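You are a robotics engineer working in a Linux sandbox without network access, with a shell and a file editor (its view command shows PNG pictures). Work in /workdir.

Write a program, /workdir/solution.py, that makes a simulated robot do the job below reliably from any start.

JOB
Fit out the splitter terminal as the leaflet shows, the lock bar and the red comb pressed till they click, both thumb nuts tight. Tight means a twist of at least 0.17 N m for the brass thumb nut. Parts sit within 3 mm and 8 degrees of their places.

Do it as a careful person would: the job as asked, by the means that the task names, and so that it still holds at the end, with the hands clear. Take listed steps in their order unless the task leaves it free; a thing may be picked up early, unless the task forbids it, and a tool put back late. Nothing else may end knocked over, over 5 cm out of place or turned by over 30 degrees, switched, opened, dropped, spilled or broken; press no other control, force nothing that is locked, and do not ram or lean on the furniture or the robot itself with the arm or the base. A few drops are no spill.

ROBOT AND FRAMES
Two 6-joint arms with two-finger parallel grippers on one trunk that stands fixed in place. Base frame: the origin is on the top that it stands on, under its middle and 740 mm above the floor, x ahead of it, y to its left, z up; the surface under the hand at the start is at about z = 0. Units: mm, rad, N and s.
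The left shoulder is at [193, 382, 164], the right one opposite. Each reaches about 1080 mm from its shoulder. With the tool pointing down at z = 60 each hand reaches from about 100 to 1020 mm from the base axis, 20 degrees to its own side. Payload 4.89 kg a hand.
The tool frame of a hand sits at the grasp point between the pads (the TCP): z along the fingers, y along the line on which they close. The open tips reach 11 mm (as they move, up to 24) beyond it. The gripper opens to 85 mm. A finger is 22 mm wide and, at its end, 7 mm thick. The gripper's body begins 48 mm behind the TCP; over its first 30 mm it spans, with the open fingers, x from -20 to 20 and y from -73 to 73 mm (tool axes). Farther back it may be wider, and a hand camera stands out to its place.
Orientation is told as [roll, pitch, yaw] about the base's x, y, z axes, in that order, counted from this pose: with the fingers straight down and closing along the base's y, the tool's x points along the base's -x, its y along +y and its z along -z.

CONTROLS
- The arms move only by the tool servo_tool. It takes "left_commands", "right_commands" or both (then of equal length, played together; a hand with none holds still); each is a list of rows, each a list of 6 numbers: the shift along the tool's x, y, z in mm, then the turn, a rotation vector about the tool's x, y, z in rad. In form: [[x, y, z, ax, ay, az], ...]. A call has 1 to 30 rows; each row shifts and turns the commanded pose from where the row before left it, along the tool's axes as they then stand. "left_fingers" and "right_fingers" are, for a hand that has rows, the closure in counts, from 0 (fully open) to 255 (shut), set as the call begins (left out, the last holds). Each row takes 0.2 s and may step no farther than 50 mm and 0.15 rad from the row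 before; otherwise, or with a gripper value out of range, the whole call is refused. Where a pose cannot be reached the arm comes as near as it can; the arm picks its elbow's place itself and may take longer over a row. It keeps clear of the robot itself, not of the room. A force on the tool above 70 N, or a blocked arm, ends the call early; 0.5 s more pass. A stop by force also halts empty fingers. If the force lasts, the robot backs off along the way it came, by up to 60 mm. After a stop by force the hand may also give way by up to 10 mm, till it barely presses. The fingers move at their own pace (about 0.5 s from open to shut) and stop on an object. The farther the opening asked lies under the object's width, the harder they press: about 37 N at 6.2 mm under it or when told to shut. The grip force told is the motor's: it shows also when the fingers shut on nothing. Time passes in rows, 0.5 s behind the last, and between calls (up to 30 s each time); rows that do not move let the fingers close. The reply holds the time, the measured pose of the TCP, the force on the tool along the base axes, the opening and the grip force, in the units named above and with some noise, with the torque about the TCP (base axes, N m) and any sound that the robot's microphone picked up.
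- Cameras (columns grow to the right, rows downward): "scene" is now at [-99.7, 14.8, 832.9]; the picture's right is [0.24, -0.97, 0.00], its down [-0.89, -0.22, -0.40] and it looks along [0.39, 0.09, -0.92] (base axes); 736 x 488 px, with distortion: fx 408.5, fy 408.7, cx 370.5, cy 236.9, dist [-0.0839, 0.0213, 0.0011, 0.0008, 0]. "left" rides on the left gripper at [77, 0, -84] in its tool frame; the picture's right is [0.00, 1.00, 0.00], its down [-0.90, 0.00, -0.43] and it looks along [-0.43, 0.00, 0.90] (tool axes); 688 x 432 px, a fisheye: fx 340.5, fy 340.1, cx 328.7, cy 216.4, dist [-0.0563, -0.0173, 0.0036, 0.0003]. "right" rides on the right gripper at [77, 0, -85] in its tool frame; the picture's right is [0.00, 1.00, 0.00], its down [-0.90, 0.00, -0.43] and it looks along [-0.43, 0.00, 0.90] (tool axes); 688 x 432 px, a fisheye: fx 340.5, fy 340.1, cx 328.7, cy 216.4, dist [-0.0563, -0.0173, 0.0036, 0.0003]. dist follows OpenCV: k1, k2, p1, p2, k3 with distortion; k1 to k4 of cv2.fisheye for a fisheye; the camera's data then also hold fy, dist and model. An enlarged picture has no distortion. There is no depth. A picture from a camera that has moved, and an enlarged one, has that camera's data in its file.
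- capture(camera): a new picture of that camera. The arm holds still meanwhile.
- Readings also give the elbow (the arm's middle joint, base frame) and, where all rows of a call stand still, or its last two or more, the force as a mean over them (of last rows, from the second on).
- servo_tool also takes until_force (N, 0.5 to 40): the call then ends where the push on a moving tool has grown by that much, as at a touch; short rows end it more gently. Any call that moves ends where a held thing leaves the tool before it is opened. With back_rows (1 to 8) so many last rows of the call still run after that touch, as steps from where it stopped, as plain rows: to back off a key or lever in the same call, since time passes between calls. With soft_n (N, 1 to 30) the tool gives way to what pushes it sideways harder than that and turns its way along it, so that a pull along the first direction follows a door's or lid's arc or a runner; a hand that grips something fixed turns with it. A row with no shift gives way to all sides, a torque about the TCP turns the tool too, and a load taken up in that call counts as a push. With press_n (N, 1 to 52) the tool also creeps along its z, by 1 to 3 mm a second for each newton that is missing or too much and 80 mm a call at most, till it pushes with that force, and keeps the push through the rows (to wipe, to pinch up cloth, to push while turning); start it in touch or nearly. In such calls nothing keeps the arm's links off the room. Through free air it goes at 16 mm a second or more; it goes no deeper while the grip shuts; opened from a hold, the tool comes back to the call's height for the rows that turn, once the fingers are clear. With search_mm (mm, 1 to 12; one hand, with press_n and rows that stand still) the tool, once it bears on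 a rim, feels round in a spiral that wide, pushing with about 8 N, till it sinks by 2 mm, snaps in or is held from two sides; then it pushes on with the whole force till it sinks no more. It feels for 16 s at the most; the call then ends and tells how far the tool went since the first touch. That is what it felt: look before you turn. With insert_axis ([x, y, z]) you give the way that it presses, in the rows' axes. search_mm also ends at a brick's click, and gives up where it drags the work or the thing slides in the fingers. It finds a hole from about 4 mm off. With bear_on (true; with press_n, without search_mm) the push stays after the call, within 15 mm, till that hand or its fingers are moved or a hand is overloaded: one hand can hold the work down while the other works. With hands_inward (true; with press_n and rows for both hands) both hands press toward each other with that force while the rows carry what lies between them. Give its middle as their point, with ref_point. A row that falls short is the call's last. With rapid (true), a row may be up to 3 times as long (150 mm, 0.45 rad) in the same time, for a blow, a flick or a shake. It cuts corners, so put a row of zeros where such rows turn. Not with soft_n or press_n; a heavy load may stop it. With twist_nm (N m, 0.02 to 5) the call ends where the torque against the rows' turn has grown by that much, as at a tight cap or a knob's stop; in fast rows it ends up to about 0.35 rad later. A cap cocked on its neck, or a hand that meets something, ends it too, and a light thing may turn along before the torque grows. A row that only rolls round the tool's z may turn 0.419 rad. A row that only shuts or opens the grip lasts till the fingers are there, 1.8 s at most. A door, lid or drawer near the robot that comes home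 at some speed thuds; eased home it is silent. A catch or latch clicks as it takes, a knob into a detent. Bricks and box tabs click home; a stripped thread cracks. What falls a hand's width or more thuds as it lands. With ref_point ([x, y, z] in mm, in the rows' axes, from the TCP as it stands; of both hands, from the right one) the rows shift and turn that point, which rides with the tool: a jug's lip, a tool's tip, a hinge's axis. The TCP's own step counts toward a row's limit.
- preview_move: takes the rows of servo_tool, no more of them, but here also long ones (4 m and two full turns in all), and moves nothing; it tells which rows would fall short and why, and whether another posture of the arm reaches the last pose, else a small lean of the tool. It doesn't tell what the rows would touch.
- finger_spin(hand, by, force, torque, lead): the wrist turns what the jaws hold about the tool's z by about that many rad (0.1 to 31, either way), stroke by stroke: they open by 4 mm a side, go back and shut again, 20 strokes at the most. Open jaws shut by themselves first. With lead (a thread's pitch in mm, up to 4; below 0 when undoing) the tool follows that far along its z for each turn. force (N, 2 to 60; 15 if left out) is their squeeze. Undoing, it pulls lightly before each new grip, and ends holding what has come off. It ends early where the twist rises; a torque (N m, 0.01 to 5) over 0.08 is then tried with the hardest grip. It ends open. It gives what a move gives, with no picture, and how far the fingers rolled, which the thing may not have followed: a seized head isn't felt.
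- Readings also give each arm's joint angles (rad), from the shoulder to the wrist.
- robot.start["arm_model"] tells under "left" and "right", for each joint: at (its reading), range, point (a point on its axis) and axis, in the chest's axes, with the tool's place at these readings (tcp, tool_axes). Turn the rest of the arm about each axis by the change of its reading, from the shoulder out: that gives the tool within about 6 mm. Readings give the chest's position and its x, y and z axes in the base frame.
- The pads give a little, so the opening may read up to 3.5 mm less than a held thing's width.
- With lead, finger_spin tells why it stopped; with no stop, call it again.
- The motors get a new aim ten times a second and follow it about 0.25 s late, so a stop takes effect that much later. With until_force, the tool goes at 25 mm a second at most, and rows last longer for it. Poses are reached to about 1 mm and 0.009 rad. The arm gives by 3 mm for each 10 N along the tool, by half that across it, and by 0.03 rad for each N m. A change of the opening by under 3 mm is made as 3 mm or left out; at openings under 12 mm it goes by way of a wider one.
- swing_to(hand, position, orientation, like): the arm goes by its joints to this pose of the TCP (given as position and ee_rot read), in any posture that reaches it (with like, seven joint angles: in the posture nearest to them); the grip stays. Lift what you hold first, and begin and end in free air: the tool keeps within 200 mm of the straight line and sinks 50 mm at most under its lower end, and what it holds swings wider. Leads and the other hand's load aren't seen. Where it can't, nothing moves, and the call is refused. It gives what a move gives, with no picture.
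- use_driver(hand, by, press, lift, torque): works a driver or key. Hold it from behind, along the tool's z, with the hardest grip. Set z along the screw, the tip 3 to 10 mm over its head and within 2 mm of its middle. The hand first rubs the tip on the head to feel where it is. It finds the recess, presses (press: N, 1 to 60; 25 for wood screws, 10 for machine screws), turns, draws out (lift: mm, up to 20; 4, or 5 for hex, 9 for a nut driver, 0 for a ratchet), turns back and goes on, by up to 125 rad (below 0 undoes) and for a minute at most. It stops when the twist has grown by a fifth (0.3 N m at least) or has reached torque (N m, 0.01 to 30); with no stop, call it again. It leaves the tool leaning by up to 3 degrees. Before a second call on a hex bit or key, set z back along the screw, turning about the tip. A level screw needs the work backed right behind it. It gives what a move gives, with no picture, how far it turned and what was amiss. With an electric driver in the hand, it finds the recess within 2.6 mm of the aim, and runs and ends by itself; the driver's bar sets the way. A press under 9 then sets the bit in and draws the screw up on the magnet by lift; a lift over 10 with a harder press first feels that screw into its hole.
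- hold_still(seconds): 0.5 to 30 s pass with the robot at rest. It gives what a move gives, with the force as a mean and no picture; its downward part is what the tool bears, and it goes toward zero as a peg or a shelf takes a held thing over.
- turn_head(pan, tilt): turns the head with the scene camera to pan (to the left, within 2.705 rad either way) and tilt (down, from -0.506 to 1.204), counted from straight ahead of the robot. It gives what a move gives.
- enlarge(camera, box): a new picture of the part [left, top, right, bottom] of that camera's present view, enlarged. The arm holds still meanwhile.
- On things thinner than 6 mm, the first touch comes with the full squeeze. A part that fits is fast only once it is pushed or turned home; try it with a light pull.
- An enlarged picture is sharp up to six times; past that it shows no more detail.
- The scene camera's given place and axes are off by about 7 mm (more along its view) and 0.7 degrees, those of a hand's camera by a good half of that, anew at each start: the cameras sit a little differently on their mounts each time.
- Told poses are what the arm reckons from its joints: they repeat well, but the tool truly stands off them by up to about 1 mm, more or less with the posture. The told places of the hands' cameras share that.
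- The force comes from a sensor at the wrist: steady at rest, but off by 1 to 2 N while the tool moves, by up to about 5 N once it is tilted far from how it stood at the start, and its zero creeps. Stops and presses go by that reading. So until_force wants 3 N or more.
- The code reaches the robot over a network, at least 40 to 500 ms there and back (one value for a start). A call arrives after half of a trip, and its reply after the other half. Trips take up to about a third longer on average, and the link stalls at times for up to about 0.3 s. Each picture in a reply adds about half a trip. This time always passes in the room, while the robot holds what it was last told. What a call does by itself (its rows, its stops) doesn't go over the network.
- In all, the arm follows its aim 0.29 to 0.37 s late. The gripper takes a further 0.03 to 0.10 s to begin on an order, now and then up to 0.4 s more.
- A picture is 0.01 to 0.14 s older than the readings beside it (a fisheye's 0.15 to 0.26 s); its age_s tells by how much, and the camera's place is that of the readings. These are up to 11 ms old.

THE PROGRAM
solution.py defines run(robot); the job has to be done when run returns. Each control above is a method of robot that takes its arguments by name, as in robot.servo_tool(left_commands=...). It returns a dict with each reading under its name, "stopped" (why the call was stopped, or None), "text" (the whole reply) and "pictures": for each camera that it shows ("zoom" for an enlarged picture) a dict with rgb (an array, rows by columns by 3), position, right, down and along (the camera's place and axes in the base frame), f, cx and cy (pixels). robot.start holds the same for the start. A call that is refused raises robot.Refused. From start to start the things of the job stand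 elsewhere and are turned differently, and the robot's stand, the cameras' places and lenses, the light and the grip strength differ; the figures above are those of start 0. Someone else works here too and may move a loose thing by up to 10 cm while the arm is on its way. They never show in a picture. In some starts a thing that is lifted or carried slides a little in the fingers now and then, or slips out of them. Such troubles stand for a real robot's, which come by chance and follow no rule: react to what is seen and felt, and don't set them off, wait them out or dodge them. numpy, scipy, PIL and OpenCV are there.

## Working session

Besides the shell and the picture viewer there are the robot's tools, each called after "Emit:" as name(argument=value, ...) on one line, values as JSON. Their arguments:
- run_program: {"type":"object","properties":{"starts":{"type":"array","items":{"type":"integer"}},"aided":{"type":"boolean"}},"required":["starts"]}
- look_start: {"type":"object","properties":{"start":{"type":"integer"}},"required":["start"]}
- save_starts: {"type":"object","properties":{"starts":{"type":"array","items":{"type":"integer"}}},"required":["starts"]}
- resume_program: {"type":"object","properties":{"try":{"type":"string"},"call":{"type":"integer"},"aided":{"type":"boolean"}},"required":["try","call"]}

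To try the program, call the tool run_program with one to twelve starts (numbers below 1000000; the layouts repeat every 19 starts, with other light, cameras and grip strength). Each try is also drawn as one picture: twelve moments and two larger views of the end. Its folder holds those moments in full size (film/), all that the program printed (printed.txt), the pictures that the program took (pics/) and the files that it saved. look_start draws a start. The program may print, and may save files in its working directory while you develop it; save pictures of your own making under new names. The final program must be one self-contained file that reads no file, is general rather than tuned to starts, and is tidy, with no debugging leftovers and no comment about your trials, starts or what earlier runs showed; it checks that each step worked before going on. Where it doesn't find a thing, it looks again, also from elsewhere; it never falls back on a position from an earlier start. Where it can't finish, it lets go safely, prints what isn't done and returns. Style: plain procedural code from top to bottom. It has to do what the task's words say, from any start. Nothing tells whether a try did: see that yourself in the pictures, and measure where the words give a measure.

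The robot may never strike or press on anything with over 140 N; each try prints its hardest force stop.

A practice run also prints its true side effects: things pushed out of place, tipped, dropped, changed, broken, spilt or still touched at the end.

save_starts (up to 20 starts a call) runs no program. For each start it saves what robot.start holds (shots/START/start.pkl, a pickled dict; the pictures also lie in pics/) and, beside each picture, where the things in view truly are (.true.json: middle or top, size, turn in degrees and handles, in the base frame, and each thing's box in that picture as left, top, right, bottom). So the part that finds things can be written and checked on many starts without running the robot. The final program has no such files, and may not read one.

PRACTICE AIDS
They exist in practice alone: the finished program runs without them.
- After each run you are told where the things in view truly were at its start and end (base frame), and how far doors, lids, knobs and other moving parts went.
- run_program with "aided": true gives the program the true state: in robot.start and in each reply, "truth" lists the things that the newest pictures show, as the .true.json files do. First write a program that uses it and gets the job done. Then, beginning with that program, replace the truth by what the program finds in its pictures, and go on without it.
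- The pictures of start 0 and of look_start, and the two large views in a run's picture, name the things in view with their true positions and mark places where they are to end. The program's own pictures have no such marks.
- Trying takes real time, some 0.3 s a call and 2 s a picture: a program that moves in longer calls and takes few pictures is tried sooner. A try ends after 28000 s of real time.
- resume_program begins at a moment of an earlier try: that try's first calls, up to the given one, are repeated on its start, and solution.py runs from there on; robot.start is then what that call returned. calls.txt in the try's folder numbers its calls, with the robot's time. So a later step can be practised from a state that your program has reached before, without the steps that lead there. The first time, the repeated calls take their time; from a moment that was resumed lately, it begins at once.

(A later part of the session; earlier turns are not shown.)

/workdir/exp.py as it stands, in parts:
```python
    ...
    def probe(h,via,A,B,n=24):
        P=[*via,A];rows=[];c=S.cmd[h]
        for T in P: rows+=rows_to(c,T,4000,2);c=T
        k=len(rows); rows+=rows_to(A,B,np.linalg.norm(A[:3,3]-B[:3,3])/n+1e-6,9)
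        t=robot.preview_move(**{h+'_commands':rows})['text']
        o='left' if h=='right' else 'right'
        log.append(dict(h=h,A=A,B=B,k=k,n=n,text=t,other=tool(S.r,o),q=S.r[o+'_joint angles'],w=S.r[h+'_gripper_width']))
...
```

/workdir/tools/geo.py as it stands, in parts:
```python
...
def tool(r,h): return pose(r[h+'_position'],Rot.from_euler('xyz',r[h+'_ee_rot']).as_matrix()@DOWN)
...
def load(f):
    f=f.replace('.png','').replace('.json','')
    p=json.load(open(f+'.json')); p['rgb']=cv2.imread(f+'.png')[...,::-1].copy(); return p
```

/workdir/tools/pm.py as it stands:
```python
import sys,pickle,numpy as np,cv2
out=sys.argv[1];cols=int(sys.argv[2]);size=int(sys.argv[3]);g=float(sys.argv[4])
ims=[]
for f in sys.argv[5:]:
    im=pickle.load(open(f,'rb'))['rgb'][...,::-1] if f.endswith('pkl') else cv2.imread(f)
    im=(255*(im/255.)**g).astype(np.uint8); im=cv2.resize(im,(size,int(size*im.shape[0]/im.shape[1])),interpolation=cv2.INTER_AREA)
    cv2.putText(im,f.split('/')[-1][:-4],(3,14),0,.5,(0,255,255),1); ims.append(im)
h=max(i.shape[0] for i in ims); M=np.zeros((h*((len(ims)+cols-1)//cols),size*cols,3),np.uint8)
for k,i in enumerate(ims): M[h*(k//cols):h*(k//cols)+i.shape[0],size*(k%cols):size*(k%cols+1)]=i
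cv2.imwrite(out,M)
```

View /workdir/v/a.png

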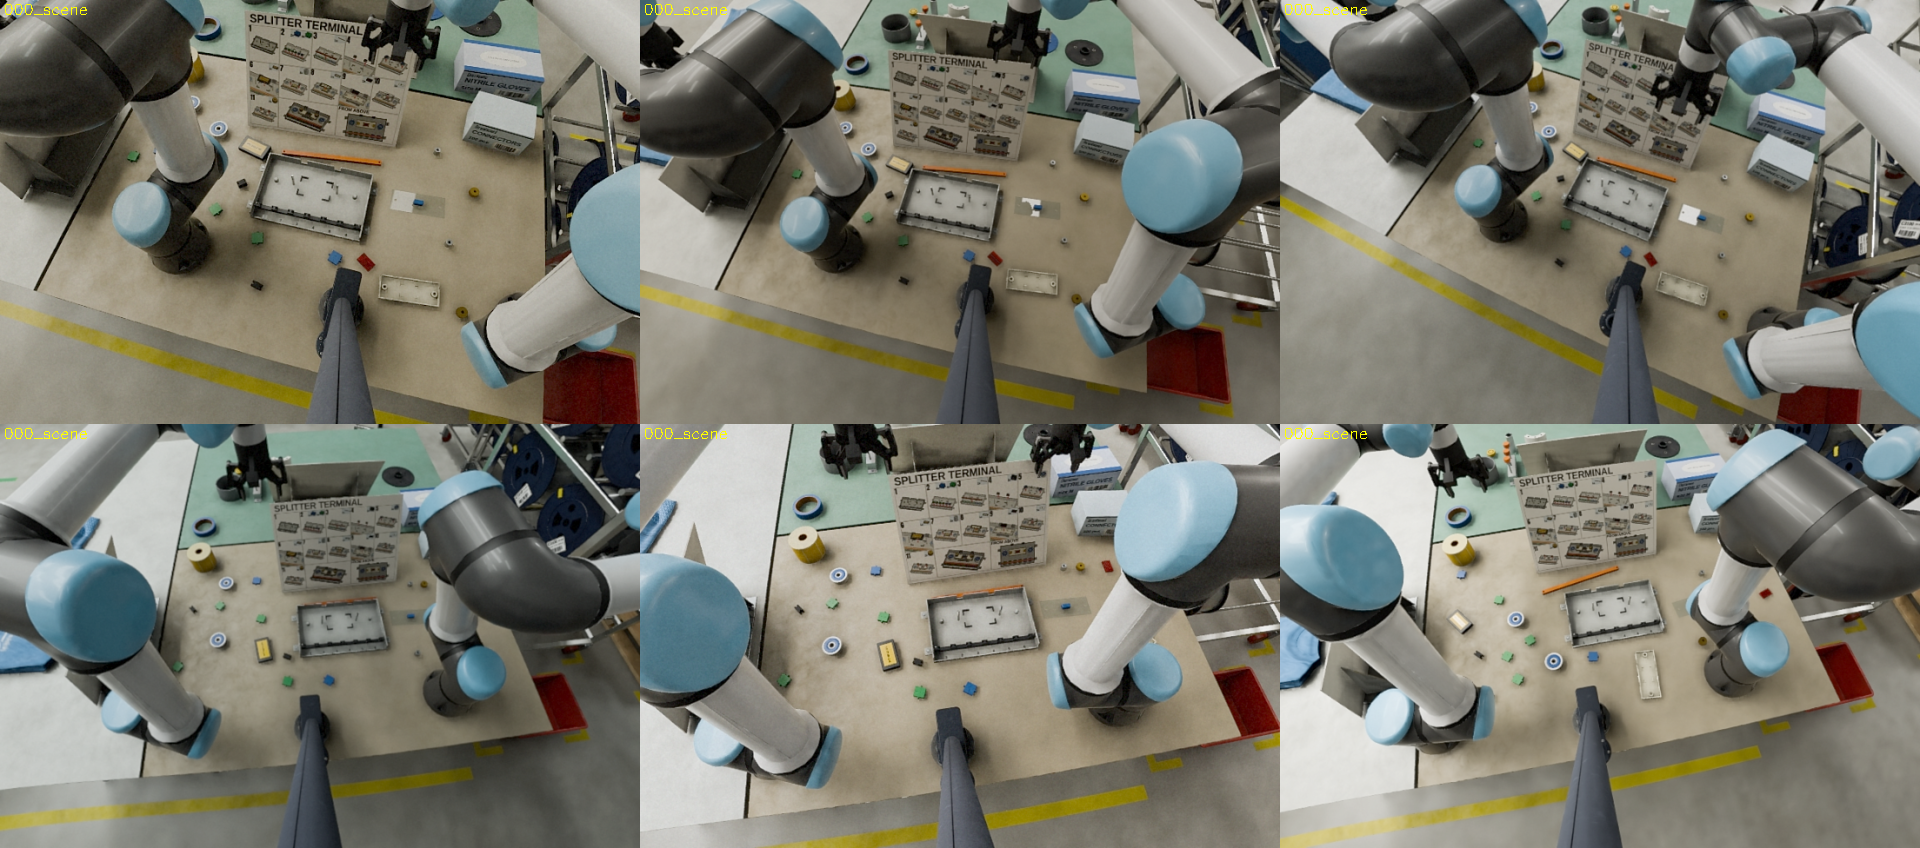

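```bash
cd /workdir; cat > tools/kin.py <<'E'
from geo import *
SIDE={'left':1,'right':-1}
def frames(hand,T):
    """T: (n,4,4) -> dict of points"""
    s=SIDE[hand]; base=np.array([60.,420*s,0]); z=T[:,:3,2]; W=T[:,:3,3]-242*z; d=W-base
    rho=np.hypot(d[:,0],d[:,1]); a=np.arctan2(d[:,1],d[:,0])+s*np.arcsin(np.minimum(134/rho,1))
    r=np.stack([np.cos(a),np.sin(a),0*a],1); l=-s*np.stack([-np.sin(a),np.cos(a),0*a],1)
    a5=-s*np.cross(l,z); n5=np.linalg.norm(a5,axis=1); a5/=n5[:,None]
    W1=W+100*a5; u=((W1-base)*r).sum(1); v=W1[:,2]-164; D=np.hypot(u,v)
    c3=(D*D-425**2-392.2**2)/(2*425*392.2); j3=np.arccos(c3.clip(-1,1))
    j2=np.arctan2(u,v)-np.arctan2(392.2*np.sin(j3),425+392.2*np.cos(j3))
    S=base+[0,0,164]+0*r; E=S+425*(np.sin(j2)[:,None]*r+np.cos(j2)[:,None]*[0,0,1])
    x=T[:,:3,0]; j6=-s*np.arctan2((np.cross(a5,x)*z).sum(1),(a5*x).sum(1))
    return dict(j1=-s*a,j2=j2,j3=j3,j6=j6,S=S,E=E,W1=W1,W=W,l=l,r=r,a5=a5,z=z,rho=rho,n5=n5)
E
python - <<'E'
import pickle,re,sys
sys.path.insert(0,'tools')
from kin import *
np.set_printoptions(precision=2,suppress=True,linewidth=170)
s=pickle.load(open('shots/0/start.pkl','rb'))
for h in SIDE:
    f=frames(h,tool(s,h)[None]);print([f[k].round(3) for k in('j1','j2','j3','j6')],f['E']+7*f['l'],s[h+'_elbow'],s[h+'_joint angles'])
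L=pickle.load(open('meas/probe.pk','rb'));out=[]
for i,l in enumerate(L):
    m=re.search(r'\(row (\d+): (.*?); short by ([\d.]+) mm and ([\d.]+)',l['text'])
    if not m: continue
    row=int(m[1]);sh=float(m[3])
    if row<=l['k'] or 'joint' in m[2] or sh>9: continue
    T=l['A'].copy();T[:3,3]+=(l['B'][:3,3]-l['A'][:3,3])/192*((row-l['k'])*8-sh)
    grp=2 if i>=320 else int(i%160>=110)
    out.append((grp,T,l['w'],l['other'],l['q']))
pickle.dump(out,open('meas/bounds.pk','wb'))
for g in range(3):
    print('group',g,sum(o[0]==g for o in out))
    rows=[]
    for o in out:
        if o[0]!=g: continue
        T=o[1];f=frames('left',T[None]);c=[(60,420),(0,0),(60,-420)][g]
        rows.append([np.arccos(-T[2,2].clip(-1,1)),T[2,3],o[2],np.hypot(*(T[:2,3]-c)),np.degrees(np.arctan2(*(T[:2,3]-c)[::-1])),f['rho'][0],f['j2'][0],f['j3'][0],f['j6'][0]])
    rows=np.array(sorted(rows,key=lambda r:(round(r[0],2),r[1],r[2],r[8])));print(rows[::3 if g!=1 else 2])
E
```

```text
[array([-1.29]), array([-0.2]), array([1.8]), array([-1.29])] [[ 42.99 335.14 580.15]] [43.0, 335.0, 579.9] [-1.293, -0.204, 0.0, 1.806, 1.602, 1.571, -1.293]
[array([0.56]), array([0.2]), array([1.49]), array([0.56])] [[ 129.16 -368.33  580.2 ]] [128.9, -368.1, 579.8] [0.56, 0.204, 0.0, 1.491, 1.695, 1.567, 0.564]
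group 0 170
[[  0.    25.    35.2  253.    19.58 253.    -0.34   2.77  -2.39]
 [  0.    25.    35.2  253.   -59.08 253.    -0.34   2.77  -1.52]
 [  0.    25.    35.2  253.   -41.16 253.    -0.34   2.77  -0.95]
 [  0.    25.    35.2  253.    -9.18 253.    -0.34   2.77  -0.31]
 [  0.    25.    35.2  253.   -26.89 253.    -0.34   2.77   0.55]
 [  0.    25.    35.2  253.   -68.75 253.    -0.34   2.77   0.9 ]
 [  0.    25.    35.2  253.    31.14 253.    -0.34   2.77   1.22]
 [  0.    25.    35.2  253.   -23.   253.    -0.34   2.77   2.74]
 [  0.    25.    85.2  253.   -15.22 253.    -0.34   2.77  -2.46]
 [  0.    25.    85.2  253.   -62.48 253.    -0.34   2.77  -0.75]
 [  0.    25.    85.2  253.    12.93 253.    -0.34   2.77  -0.33]
 [  0.    25.    85.2  253.    -8.54 253.    -0.34   2.77   1.35]
 [  0.    60.    35.2  218.   -20.12 218.    -0.69   2.77  -2.38]
 [  0.    60.    35.2  219.    33.81 219.    -0.69   2.77  -2.12]
 [  0.    60.    35.2  229.   -73.9  229.    -0.62   2.75   0.24]
 [  0.    60.    35.2  217.   -55.33 217.    -0.7    2.77   1.8 ]
 [  0.    60.    85.2  217.   -86.22 217.    -0.7    2.77  -1.72]
 [  0.    60.    85.2  218.    16.83 218.    -0.69   2.77  -1.42]
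 [  0.    60.    85.2  219.   -28.43 219.    -0.69   2.77  -0.76]
 [  0.   110.    35.2  191.   -15.79 191.    -0.98   2.68  -2.51]
 [  0.   110.    35.2  213.   -50.49 213.    -0.83   2.66  -0.36]
 [  0.   110.    85.2  208.   -76.23 208.    -0.86   2.66  -1.12]
 [  0.   110.    85.2  205.   -49.4  205.    -0.88   2.66   1.06]
 [  0.3   25.    35.2  179.    11.98 232.95  -0.51   2.77  -2.22]
 [  0.3   25.    35.2  195.    -0.66 250.4   -0.41   2.73   0.45]
 [  0.3   25.    35.2  165.   -74.67 234.61  -0.5    2.77   2.19]
 [  0.3   25.    85.2  169.   -58.97 239.56  -0.45   2.77  -1.07]
 [  0.3   25.    85.2  180.   -32.37 251.38  -0.4    2.74  -0.19]
 [  0.3   60.    35.2  155.   -27.62 223.92  -0.67   2.74  -1.67]
 [  0.3   60.    35.2  178.   -50.86 242.74  -0.57   2.68   1.56]
 [  0.3  110.    35.2  154.   -60.21 222.86  -0.78   2.6    0.86]
 [  0.3  110.    85.2  152.   -49.87 217.49  -0.8    2.64  -1.97]
 [  0.3  110.    85.2  154.   -42.33 225.38  -0.76   2.61   2.65]
 [  0.55  25.    35.2  137.   -16.72 247.7   -0.37   2.73  -0.78]
 [  0.55  25.    35.2  114.   -14.02 239.5   -0.41   2.76   2.72]
 [  0.55  25.    85.2  143.   -30.64 261.67  -0.31   2.7   -1.41]
 [  0.55  25.    85.2  128.   -40.19 251.32  -0.35   2.73  -0.85]
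 [  0.55  25.    85.2  154.   -87.96 274.8   -0.25   2.67  -0.01]
 [  0.55  25.    85.2  152.    18.48 276.59  -0.24   2.67   1.09]
 [  0.55  60.    35.2  137.    -1.17 249.66  -0.47   2.7   -2.4 ]
 [  0.55  60.    85.2  129.   -82.51 241.77  -0.51   2.72  -0.24]
 [  0.55 110.    35.2  102.    28.94 221.15  -0.75   2.64  -2.8 ]
 [  0.55 110.    35.2  131.     4.88 254.14  -0.58   2.55  -0.2 ]
 [  0.55 110.    85.2  137.   -53.09 251.71  -0.59   2.59  -1.99]
 [  0.8   25.    35.2  121.   -82.1  277.04  -0.13   2.66  -0.99]
 [  0.8   25.    35.2  109.    10.17 278.13  -0.11   2.68  -0.23]
 [  0.8   25.    35.2  127.   -25.45 300.36  -0.05   2.6    1.3 ]
 [  0.8   25.    85.2  141.   -35.42 314.11  -0.01   2.57   0.94]
 [  0.8   25.    85.2  154.   -51.93 297.68  -0.06   2.6    1.61]
 [  0.8   25.    85.2  129.   -74.31 300.25  -0.05   2.61   2.43]
 [  0.8   60.    85.2  137.   -75.69 289.15  -0.2    2.62  -0.55]
 [  0.8   60.    85.2  107.    19.37 280.52  -0.24   2.61   1.72]
 [  0.8  110.    35.2  105.   -57.38 265.61  -0.44   2.58   0.31]
 [  0.8  110.    35.2  114.   -33.89 287.42  -0.35   2.51   1.66]
 [  0.8  110.    35.2   94.   -12.64 256.44  -0.48   2.6    2.95]
 [  0.8  110.    85.2  106.   -36.78 255.63  -0.49   2.61  -0.39]
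 [  0.8  110.    85.2  122.   -11.27 288.95  -0.35   2.52   0.87]]
group 1 67
[[  0.    25.    35.2  102.   -11.81 442.67   0.2    2.29  -0.61]
 [  0.    25.    35.2  112.    35.46 356.39   0.01   2.52   1.76]
 [  0.    25.    35.2  103.    -2.57 426.79   0.17   2.34   2.7 ]
 [  0.    25.    85.2   75.    44.44 367.54   0.04   2.49  -0.62]
 [  0.    25.    85.2  112.    13.87 396.15   0.11   2.42  -0.15]
 [  0.    25.    85.2   85.    18.92 392.96   0.1    2.42   0.8 ]
 [  0.    25.    85.2  112.    44.04 342.75  -0.02   2.55   1.76]
 [  0.    60.    35.2   88.    52.46 350.28  -0.11   2.49  -2.32]
 [  0.    60.    35.2   75.    59.19 356.24  -0.09   2.48  -1.47]
 [  0.    60.    35.2   79.   -31.09 460.86   0.16   2.21  -0.07]
 [  0.    60.    35.2   91.    19.8  390.01  -0.     2.39   1.13]
 [  0.    60.    85.2   87.    19.91 390.99   0.     2.39   2.24]
 [  0.   110.    35.2   53.    12.35 408.75  -0.06   2.28  -1.55]
 [  0.   110.    35.2   94.    36.1  364.97  -0.19   2.38   1.64]
 [  0.   110.    35.2   69.   -25.18 449.37   0.04   2.18   2.44]
 [  0.   110.    85.2   63.    61.23 365.98  -0.18   2.38  -1.42]
 [  0.   110.    85.2   86.   -40.5  475.88   0.1    2.11  -0.95]
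 [  0.   110.    85.2   47.    39.28 390.96  -0.11   2.32  -0.42]
 [  0.   110.    85.2   59.    18.27 401.52  -0.08   2.3    0.77]
 [  0.   110.    85.2  102.    63.54 329.01  -0.3    2.46   1.87]
 [  0.3   25.    35.2   86.    24.56 335.9    0.03   2.59  -0.4 ]
 [  0.3   25.    85.2  100.   -24.22 447.42   0.23   2.28   1.64]
 [  0.3   60.    85.2   67.    41.92 357.45  -0.08   2.48   1.76]
 [  0.3  110.    85.2   67.     2.95 406.51  -0.06   2.29  -0.79]
 [  0.3  110.    85.2   69.    -1.   461.01   0.05   2.12   2.52]
 [  0.55  25.    35.2   70.    14.83 467.57   0.25   2.19  -1.56]
 [  0.55  25.    35.2   67.   -37.98 452.19   0.26   2.27   0.63]
 [  0.55  25.    35.2   67.    17.11 296.83   0.13   2.72   1.06]
 [  0.55  25.    35.2   62.    38.17 421.59   0.17   2.32   1.58]
 [  0.55  25.    85.2   92.    21.4  441.58   0.2    2.26  -2.75]
 [  0.55  25.    85.2  104.   -28.21 523.48   0.36   2.04  -1.04]
 [  0.55  60.    35.2   75.    42.12 278.44  -0.17   2.73  -1.54]
 [  0.55  60.    35.2   86.   -20.75 411.07   0.12   2.37  -1.2 ]
 [  0.55 110.    35.2   60.    37.34 345.34  -0.2    2.46  -2.49]]
group 2 115
[[  0.    25.    35.2  248.    24.58 770.58   0.83   1.23  -2.6 ]
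 [  0.    25.    35.2  263.    34.78 722.99   0.73   1.42  -1.62]
 [  0.    25.    35.2  251.    90.62 589.02   0.47   1.87  -1.  ]
 [  0.    25.    35.2  252.    36.27 720.19   0.72   1.43  -0.8 ]
 [  0.    25.    35.2  248.    34.07 730.55   0.74   1.4   -0.19]
 [  0.    25.    35.2  238.    26.84 762.72   0.81   1.27   0.06]
 [  0.    25.    35.2  263.    68.75 602.47   0.5    1.83   0.33]
 [  0.    25.    35.2  244.    82.64 598.83   0.49   1.84   1.59]
 [  0.    60.    35.2  273.    61.82 613.06   0.46   1.77  -2.31]
 [  0.    60.    35.2  247.    20.51 788.2    0.83   1.13  -0.98]
 [  0.    60.    35.2  233.    13.58 817.32   0.91   0.99  -0.72]
 [  0.    60.    35.2  263.    86.28 577.81   0.39   1.88  -0.42]
 [  0.    60.    35.2  270.    63.55 610.23   0.46   1.78   1.34]
 [  0.   110.    35.2  269.    98.68 575.51   0.32   1.84  -2.2 ]
 [  0.   110.    35.2  252.    23.47 774.92   0.75   1.13   0.39]
 [  0.3   25.    35.2  239.    56.69 618.43   0.56   1.79  -2.1 ]
 [  0.3   25.    35.2  197.    12.27 793.07   0.9    1.14  -0.51]
 [  0.3   25.    35.2  221.    80.98 579.33   0.5    1.91   0.04]
 [  0.3   25.    35.2  192.    85.84 579.24   0.53   1.91   0.79]
 [  0.3   25.    35.2  240.    69.16 633.78   0.55   1.73   1.09]
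 [  0.3   25.    35.2  238.    56.77 583.3    0.55   1.9    1.51]
 [  0.3   60.    35.2  240.    39.96 723.61   0.68   1.39  -2.36]
 [  0.3   60.    35.2  248.    48.72 663.48   0.57   1.62  -1.24]
 [  0.3   60.    35.2  272.    33.68 701.66   0.66   1.49   1.17]
 [  0.3  110.    35.2  263.    60.05 625.65   0.42   1.69  -2.05]
 [  0.3  110.    35.2  256.    43.7  656.17   0.51   1.6    0.68]
 [  0.55  25.    35.2  223.    47.86 638.07   0.64   1.74  -2.48]
 [  0.55  25.    35.2  222.    59.17 533.31   0.58   2.04  -2.02]
 [  0.55  25.    35.2  198.    29.13 736.58   0.8    1.39  -1.63]
 [  0.55  25.    35.2  215.    30.17 663.24   0.72   1.65  -1.19]
 [  0.55  25.    35.2  212.    54.95 628.59   0.62   1.77  -0.26]
 [  0.55  25.    35.2  221.    34.71 695.91   0.73   1.54   0.03]
 [  0.55  25.    35.2  165.    94.12 568.36   0.59   1.95   0.72]
 [  0.55  25.    35.2  232.    21.92 665.84   0.76   1.62   2.25]
 [  0.55  60.    35.2  231.    82.14 597.19   0.47   1.84  -1.6 ]
 [  0.55  60.    35.2  216.    64.88 542.37   0.48   2.01  -0.12]
 [  0.55  60.    35.2  264.    52.31 673.01   0.6    1.57   1.48]
 [  0.55 110.    35.2  223.    39.78 712.39   0.63   1.41  -1.26]
 [  0.55 110.    35.2  248.    67.3  547.44   0.34   1.97   1.1 ]]
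```

```bash
cd /workdir; cat >> tools/kin.py <<'E'
def tipz(w): return 11+np.sqrt(57.1**2-(w/2-4.9)**2)-43
def hand_balls(w):
    t=tipz(w); B=[]
    for s in(-1,1):
        B+=[(0,s*(w/2+4),t-10,13),(0,s*(w/2+6),t-30,15),(0,s*(w/2+14),t-52,21),(0,s*(42+w/8),-45-(85-w)/3,22),(0,s*46,-85,24)]
    B+=[(0,0,-75,38),(0,0,-110,42),(0,0,-145,42),(-40,0,-88,19),(-40,0,-115,19),(55,0,-112,20),(81,-10,-99,25),(81,10,-99,25)]
    return np.array(B)
def arm_balls(hand,T,w):
    f=frames(hand,T);S,E,W1,W,l,a5,z=[f[k] for k in'S E W1 W l a5 z'.split()]
    up=np.array([0,0,1.])
    B=[(S-120*up,72),(S-60*up,62),(S,62),(S+25*up,58),(S+70*l,62),(S+138*l,64),(S+160*l,58)]
    B+=[(S+138*l+t*(E-S),r) for t,r in zip(np.linspace(.12,1,8),(58,55,55,55,55,55,58,62))]+[(E+160*l,58),(E+70*l,60)]
    B+=[(E+7*l+t*(W1-134*l-E),r) for t,r in zip(np.linspace(0,1,9),(60,54,44,44,44,44,44,44,44))]
    B+=[(W1-145*l,42),(W1-60*l,42),(W1,44),(W1+25*a5,42),(W-45*a5,42),(W,44),(W-25*z,42),(W+50*z,42)]
    H=hand_balls(w); P=np.concatenate([np.stack([b[0] for b in B],1),np.einsum('nij,kj->nki',T[:,:3,:3],H[:,:3])+T[:,None,:3,3]],1)
    return P,np.r_[[b[1] for b in B],H[:,3]],f
def gap(P,r,Q,q): 
    d=np.linalg.norm(P[:,None]-Q[None],axis=2)-r[:,None]-q[None]; i=np.unravel_index(d.argmin(),d.shape); return d[i],i
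E
python - <<'E'
import pickle,re,sys
sys.path.insert(0,'tools')
from kin import *
np.set_printoptions(precision=2,suppress=True,linewidth=170)
out=pickle.load(open('meas/bounds.pk','rb'))
import collections
pan=.239;d=np.array([np.cos(pan),np.sin(pan),0])
M=np.array([(0,0,10,55),(0,0,50,40),(0,0,92,30),(*(d*28)[:2],92,26),(*(d*54)[:2],92,26)]+[(*(-d*t*100)[:2],100+t*730,25) for t in np.linspace(.03,1,20)])
for g in range(3):
    st=collections.defaultdict(list)
    for grp,T,w,O,q in out:
        if grp!=g: continue
        P,r,f=arm_balls('left',T[None],w);P=P[0]
        if g==0:
            if f['j3'][0]>2.76: continue
            d,i=gap(P[26:],r[26:],P[:13],r[:13]);i=(i[0]+26,i[1])
        if g==1: d,i=gap(P,r,M[:,:3],M[:,3])
        if g==2:
            Q,q,_=arm_balls('right',O[None],85);d,i=gap(P,r,Q[0],q)
        st[(int(i[0]),int(i[1]))].append(int(round(d)))
    print('group',g)
    for k in sorted(st): print('  ',k,sorted(st[k]))
E
```

```text
group 0
   (34, 0) [24, 24, 24, 26, 26, 28, 28, 30, 32, 34]
   (34, 1) [11, 26]
   (34, 2) [27]
   (34, 4) [4, 19]
   (36, 2) [23]
   (36, 4) [6, 26]
   (36, 5) [25, 26, 27]
   (37, 4) [13, 24, 28]
   (37, 5) [26, 26, 26, 32]
   (38, 4) [22]
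   (38, 5) [27]
   (39, 0) [18, 19, 22, 24, 25, 26, 27, 28, 31]
   (39, 1) [6, 13, 15, 16]
   (39, 2) [26]
   (39, 4) [15]
   (39, 5) [26]
   (41, 4) [4, 6, 15, 15, 18, 24]
   (41, 5) [22, 23, 24, 24, 24, 26, 26, 27, 27, 28]
   (42, 5) [22, 23, 26]
   (47, 4) [12]
   (50, 3) [20]
   (50, 4) [-5, -3, 2, 3, 8, 12, 13, 13, 16, 22]
   (50, 5) [11, 11, 11, 12, 13, 15, 15]
   (51, 4) [8, 24]
   (51, 5) [10, 11, 11, 12, 12, 13, 16, 16, 17, 28]
group 1
   (34, 0) [-2, 6]
   (34, 3) [-20, -8, -4]
   (34, 4) [-29, -18]
   (35, 4) [-8]
   (36, 1) [-1]
   (36, 4) [-40, -22, 3]
   (36, 6) [-13, -11]
   (37, 4) [-36, -23, -18, -13, -12]
   (37, 5) [-1]
   (38, 4) [-28, -28, -28, -22]
   (38, 7) [-10]
   (39, 0) [-12, 2]
   (39, 3) [-20, -17]
   (39, 4) [-22]
   (41, 3) [-12]
   (41, 4) [-24, -17, -3]
   (41, 6) [-12, -10]
   (42, 4) [-30, -30, -24, -21, -18, -15]
   (42, 6) [-15, -15]
   (44, 4) [-39, -31, -27, -25, -23, -17, -17, -13, -9, 2, 6]
   (47, 7) [-14, -12, -12]
   (50, 3) [-18]
   (50, 5) [-17]
   (50, 6) [-23]
   (50, 7) [-22, -12]
   (50, 8) [-21]
   (51, 6) [-20, -19, -8]
group 2
   (29, 7) [24]
   (30, 8) [-33, -32, -18, -8, -7, -5, -4, 0, 1, 1, 5]
   (30, 9) [-41, -37, -36, -36, -35, -35, -34, -21, -11, -11, -7, -6, 0, 0, 18]
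   (30, 10) [-37, -34, -31]
   (30, 11) [-34]
   (30, 41) [-2]
   (33, 6) [8]
   (36, 6) [-1, 8]
   (37, 6) [3, 6]
   (38, 5) [19, 20]
   (38, 6) [-5, -3, -3, -3, -1, 1, 1, 3, 3, 6, 7, 7, 9, 10, 12, 13, 14, 14, 15, 16, 19]
   (38, 7) [26]
   (42, 6) [2, 9, 21]
   (43, 5) [17]
   (43, 6) [-4, 0, 2, 3, 3, 6, 7, 10]
   (46, 6) [8]
   (47, 5) [22]
   (47, 6) [1, 5, 6, 6, 7, 8, 8, 9, 11, 12, 21, 21, 26]
   (48, 6) [3, 4, 5, 5, 6, 9, 9, 10, 12, 12, 15, 18, 21, 22]
   (50, 6) [-17, -15, -10, -7, -7, -5, -1, 5, 7]
   (51, 6) [-8, -8, 4, 9]
```

```bash
cd /workdir; python -c "
import pickle;D,X,H,dev=pickle.load(open('meas/h3.pk','rb'));print({k:round(float(v),2) for k,v in D.items()})"; rm -f v/*; python tools/pm.py v/a.png 5 380 0.7 meas/{green0,drum0,split0,grom0,bar0,comb0,cass0,cover0,nut0,spacer0,post0,endpost0,notch0,stud0,mast0}.pkl
```

```text
{'fz': 3.0, 'sy': 57.99, 'sr': 2.92, 'sz': 51.86, 'sc': 0.92, 'px': 0.04, 'py': 104.98, 'pr': 6.01, 'pz': 14.83, 'pc': 1.98, 'ph': 3.08, 'rx': -82.98, 'ny': 129.11, 'nr': 2.04, 'nz': 29.8, 'nc': -0.01, 'tz': 22.53, 'bx': 23.56, 'by': 40.53, 'bt': 3.39, 'bz': 8.8, 'bh': 1.82, 'bc': 1.04, 'bx0': 12.07, 'by0': 24.1, 'rw': 4.93, 're': 135.22, 'rz': 12.08, 'pitch': 41.99, 'hw': 13.32, 'el': 5.21, 'sw': 1.9, 'cx': 1.12, 'cy': 1.13, 'ch': 1.89, 'xf': -115.08, 'xb': 61.95, 'wt': 3.04, 'wy': 137.32, 'wz': 29.04, 'gy': 44.95, 'gw': 8.52, 'gc': 1.15, 'gh': 1.98, 'gz': 12.81, 'lz': 8.58, 'xs': -111.79, 'wt2': 2.2, 'wt3': 2.97, 'wc': 0.45, 'wz2': 29.1}
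```

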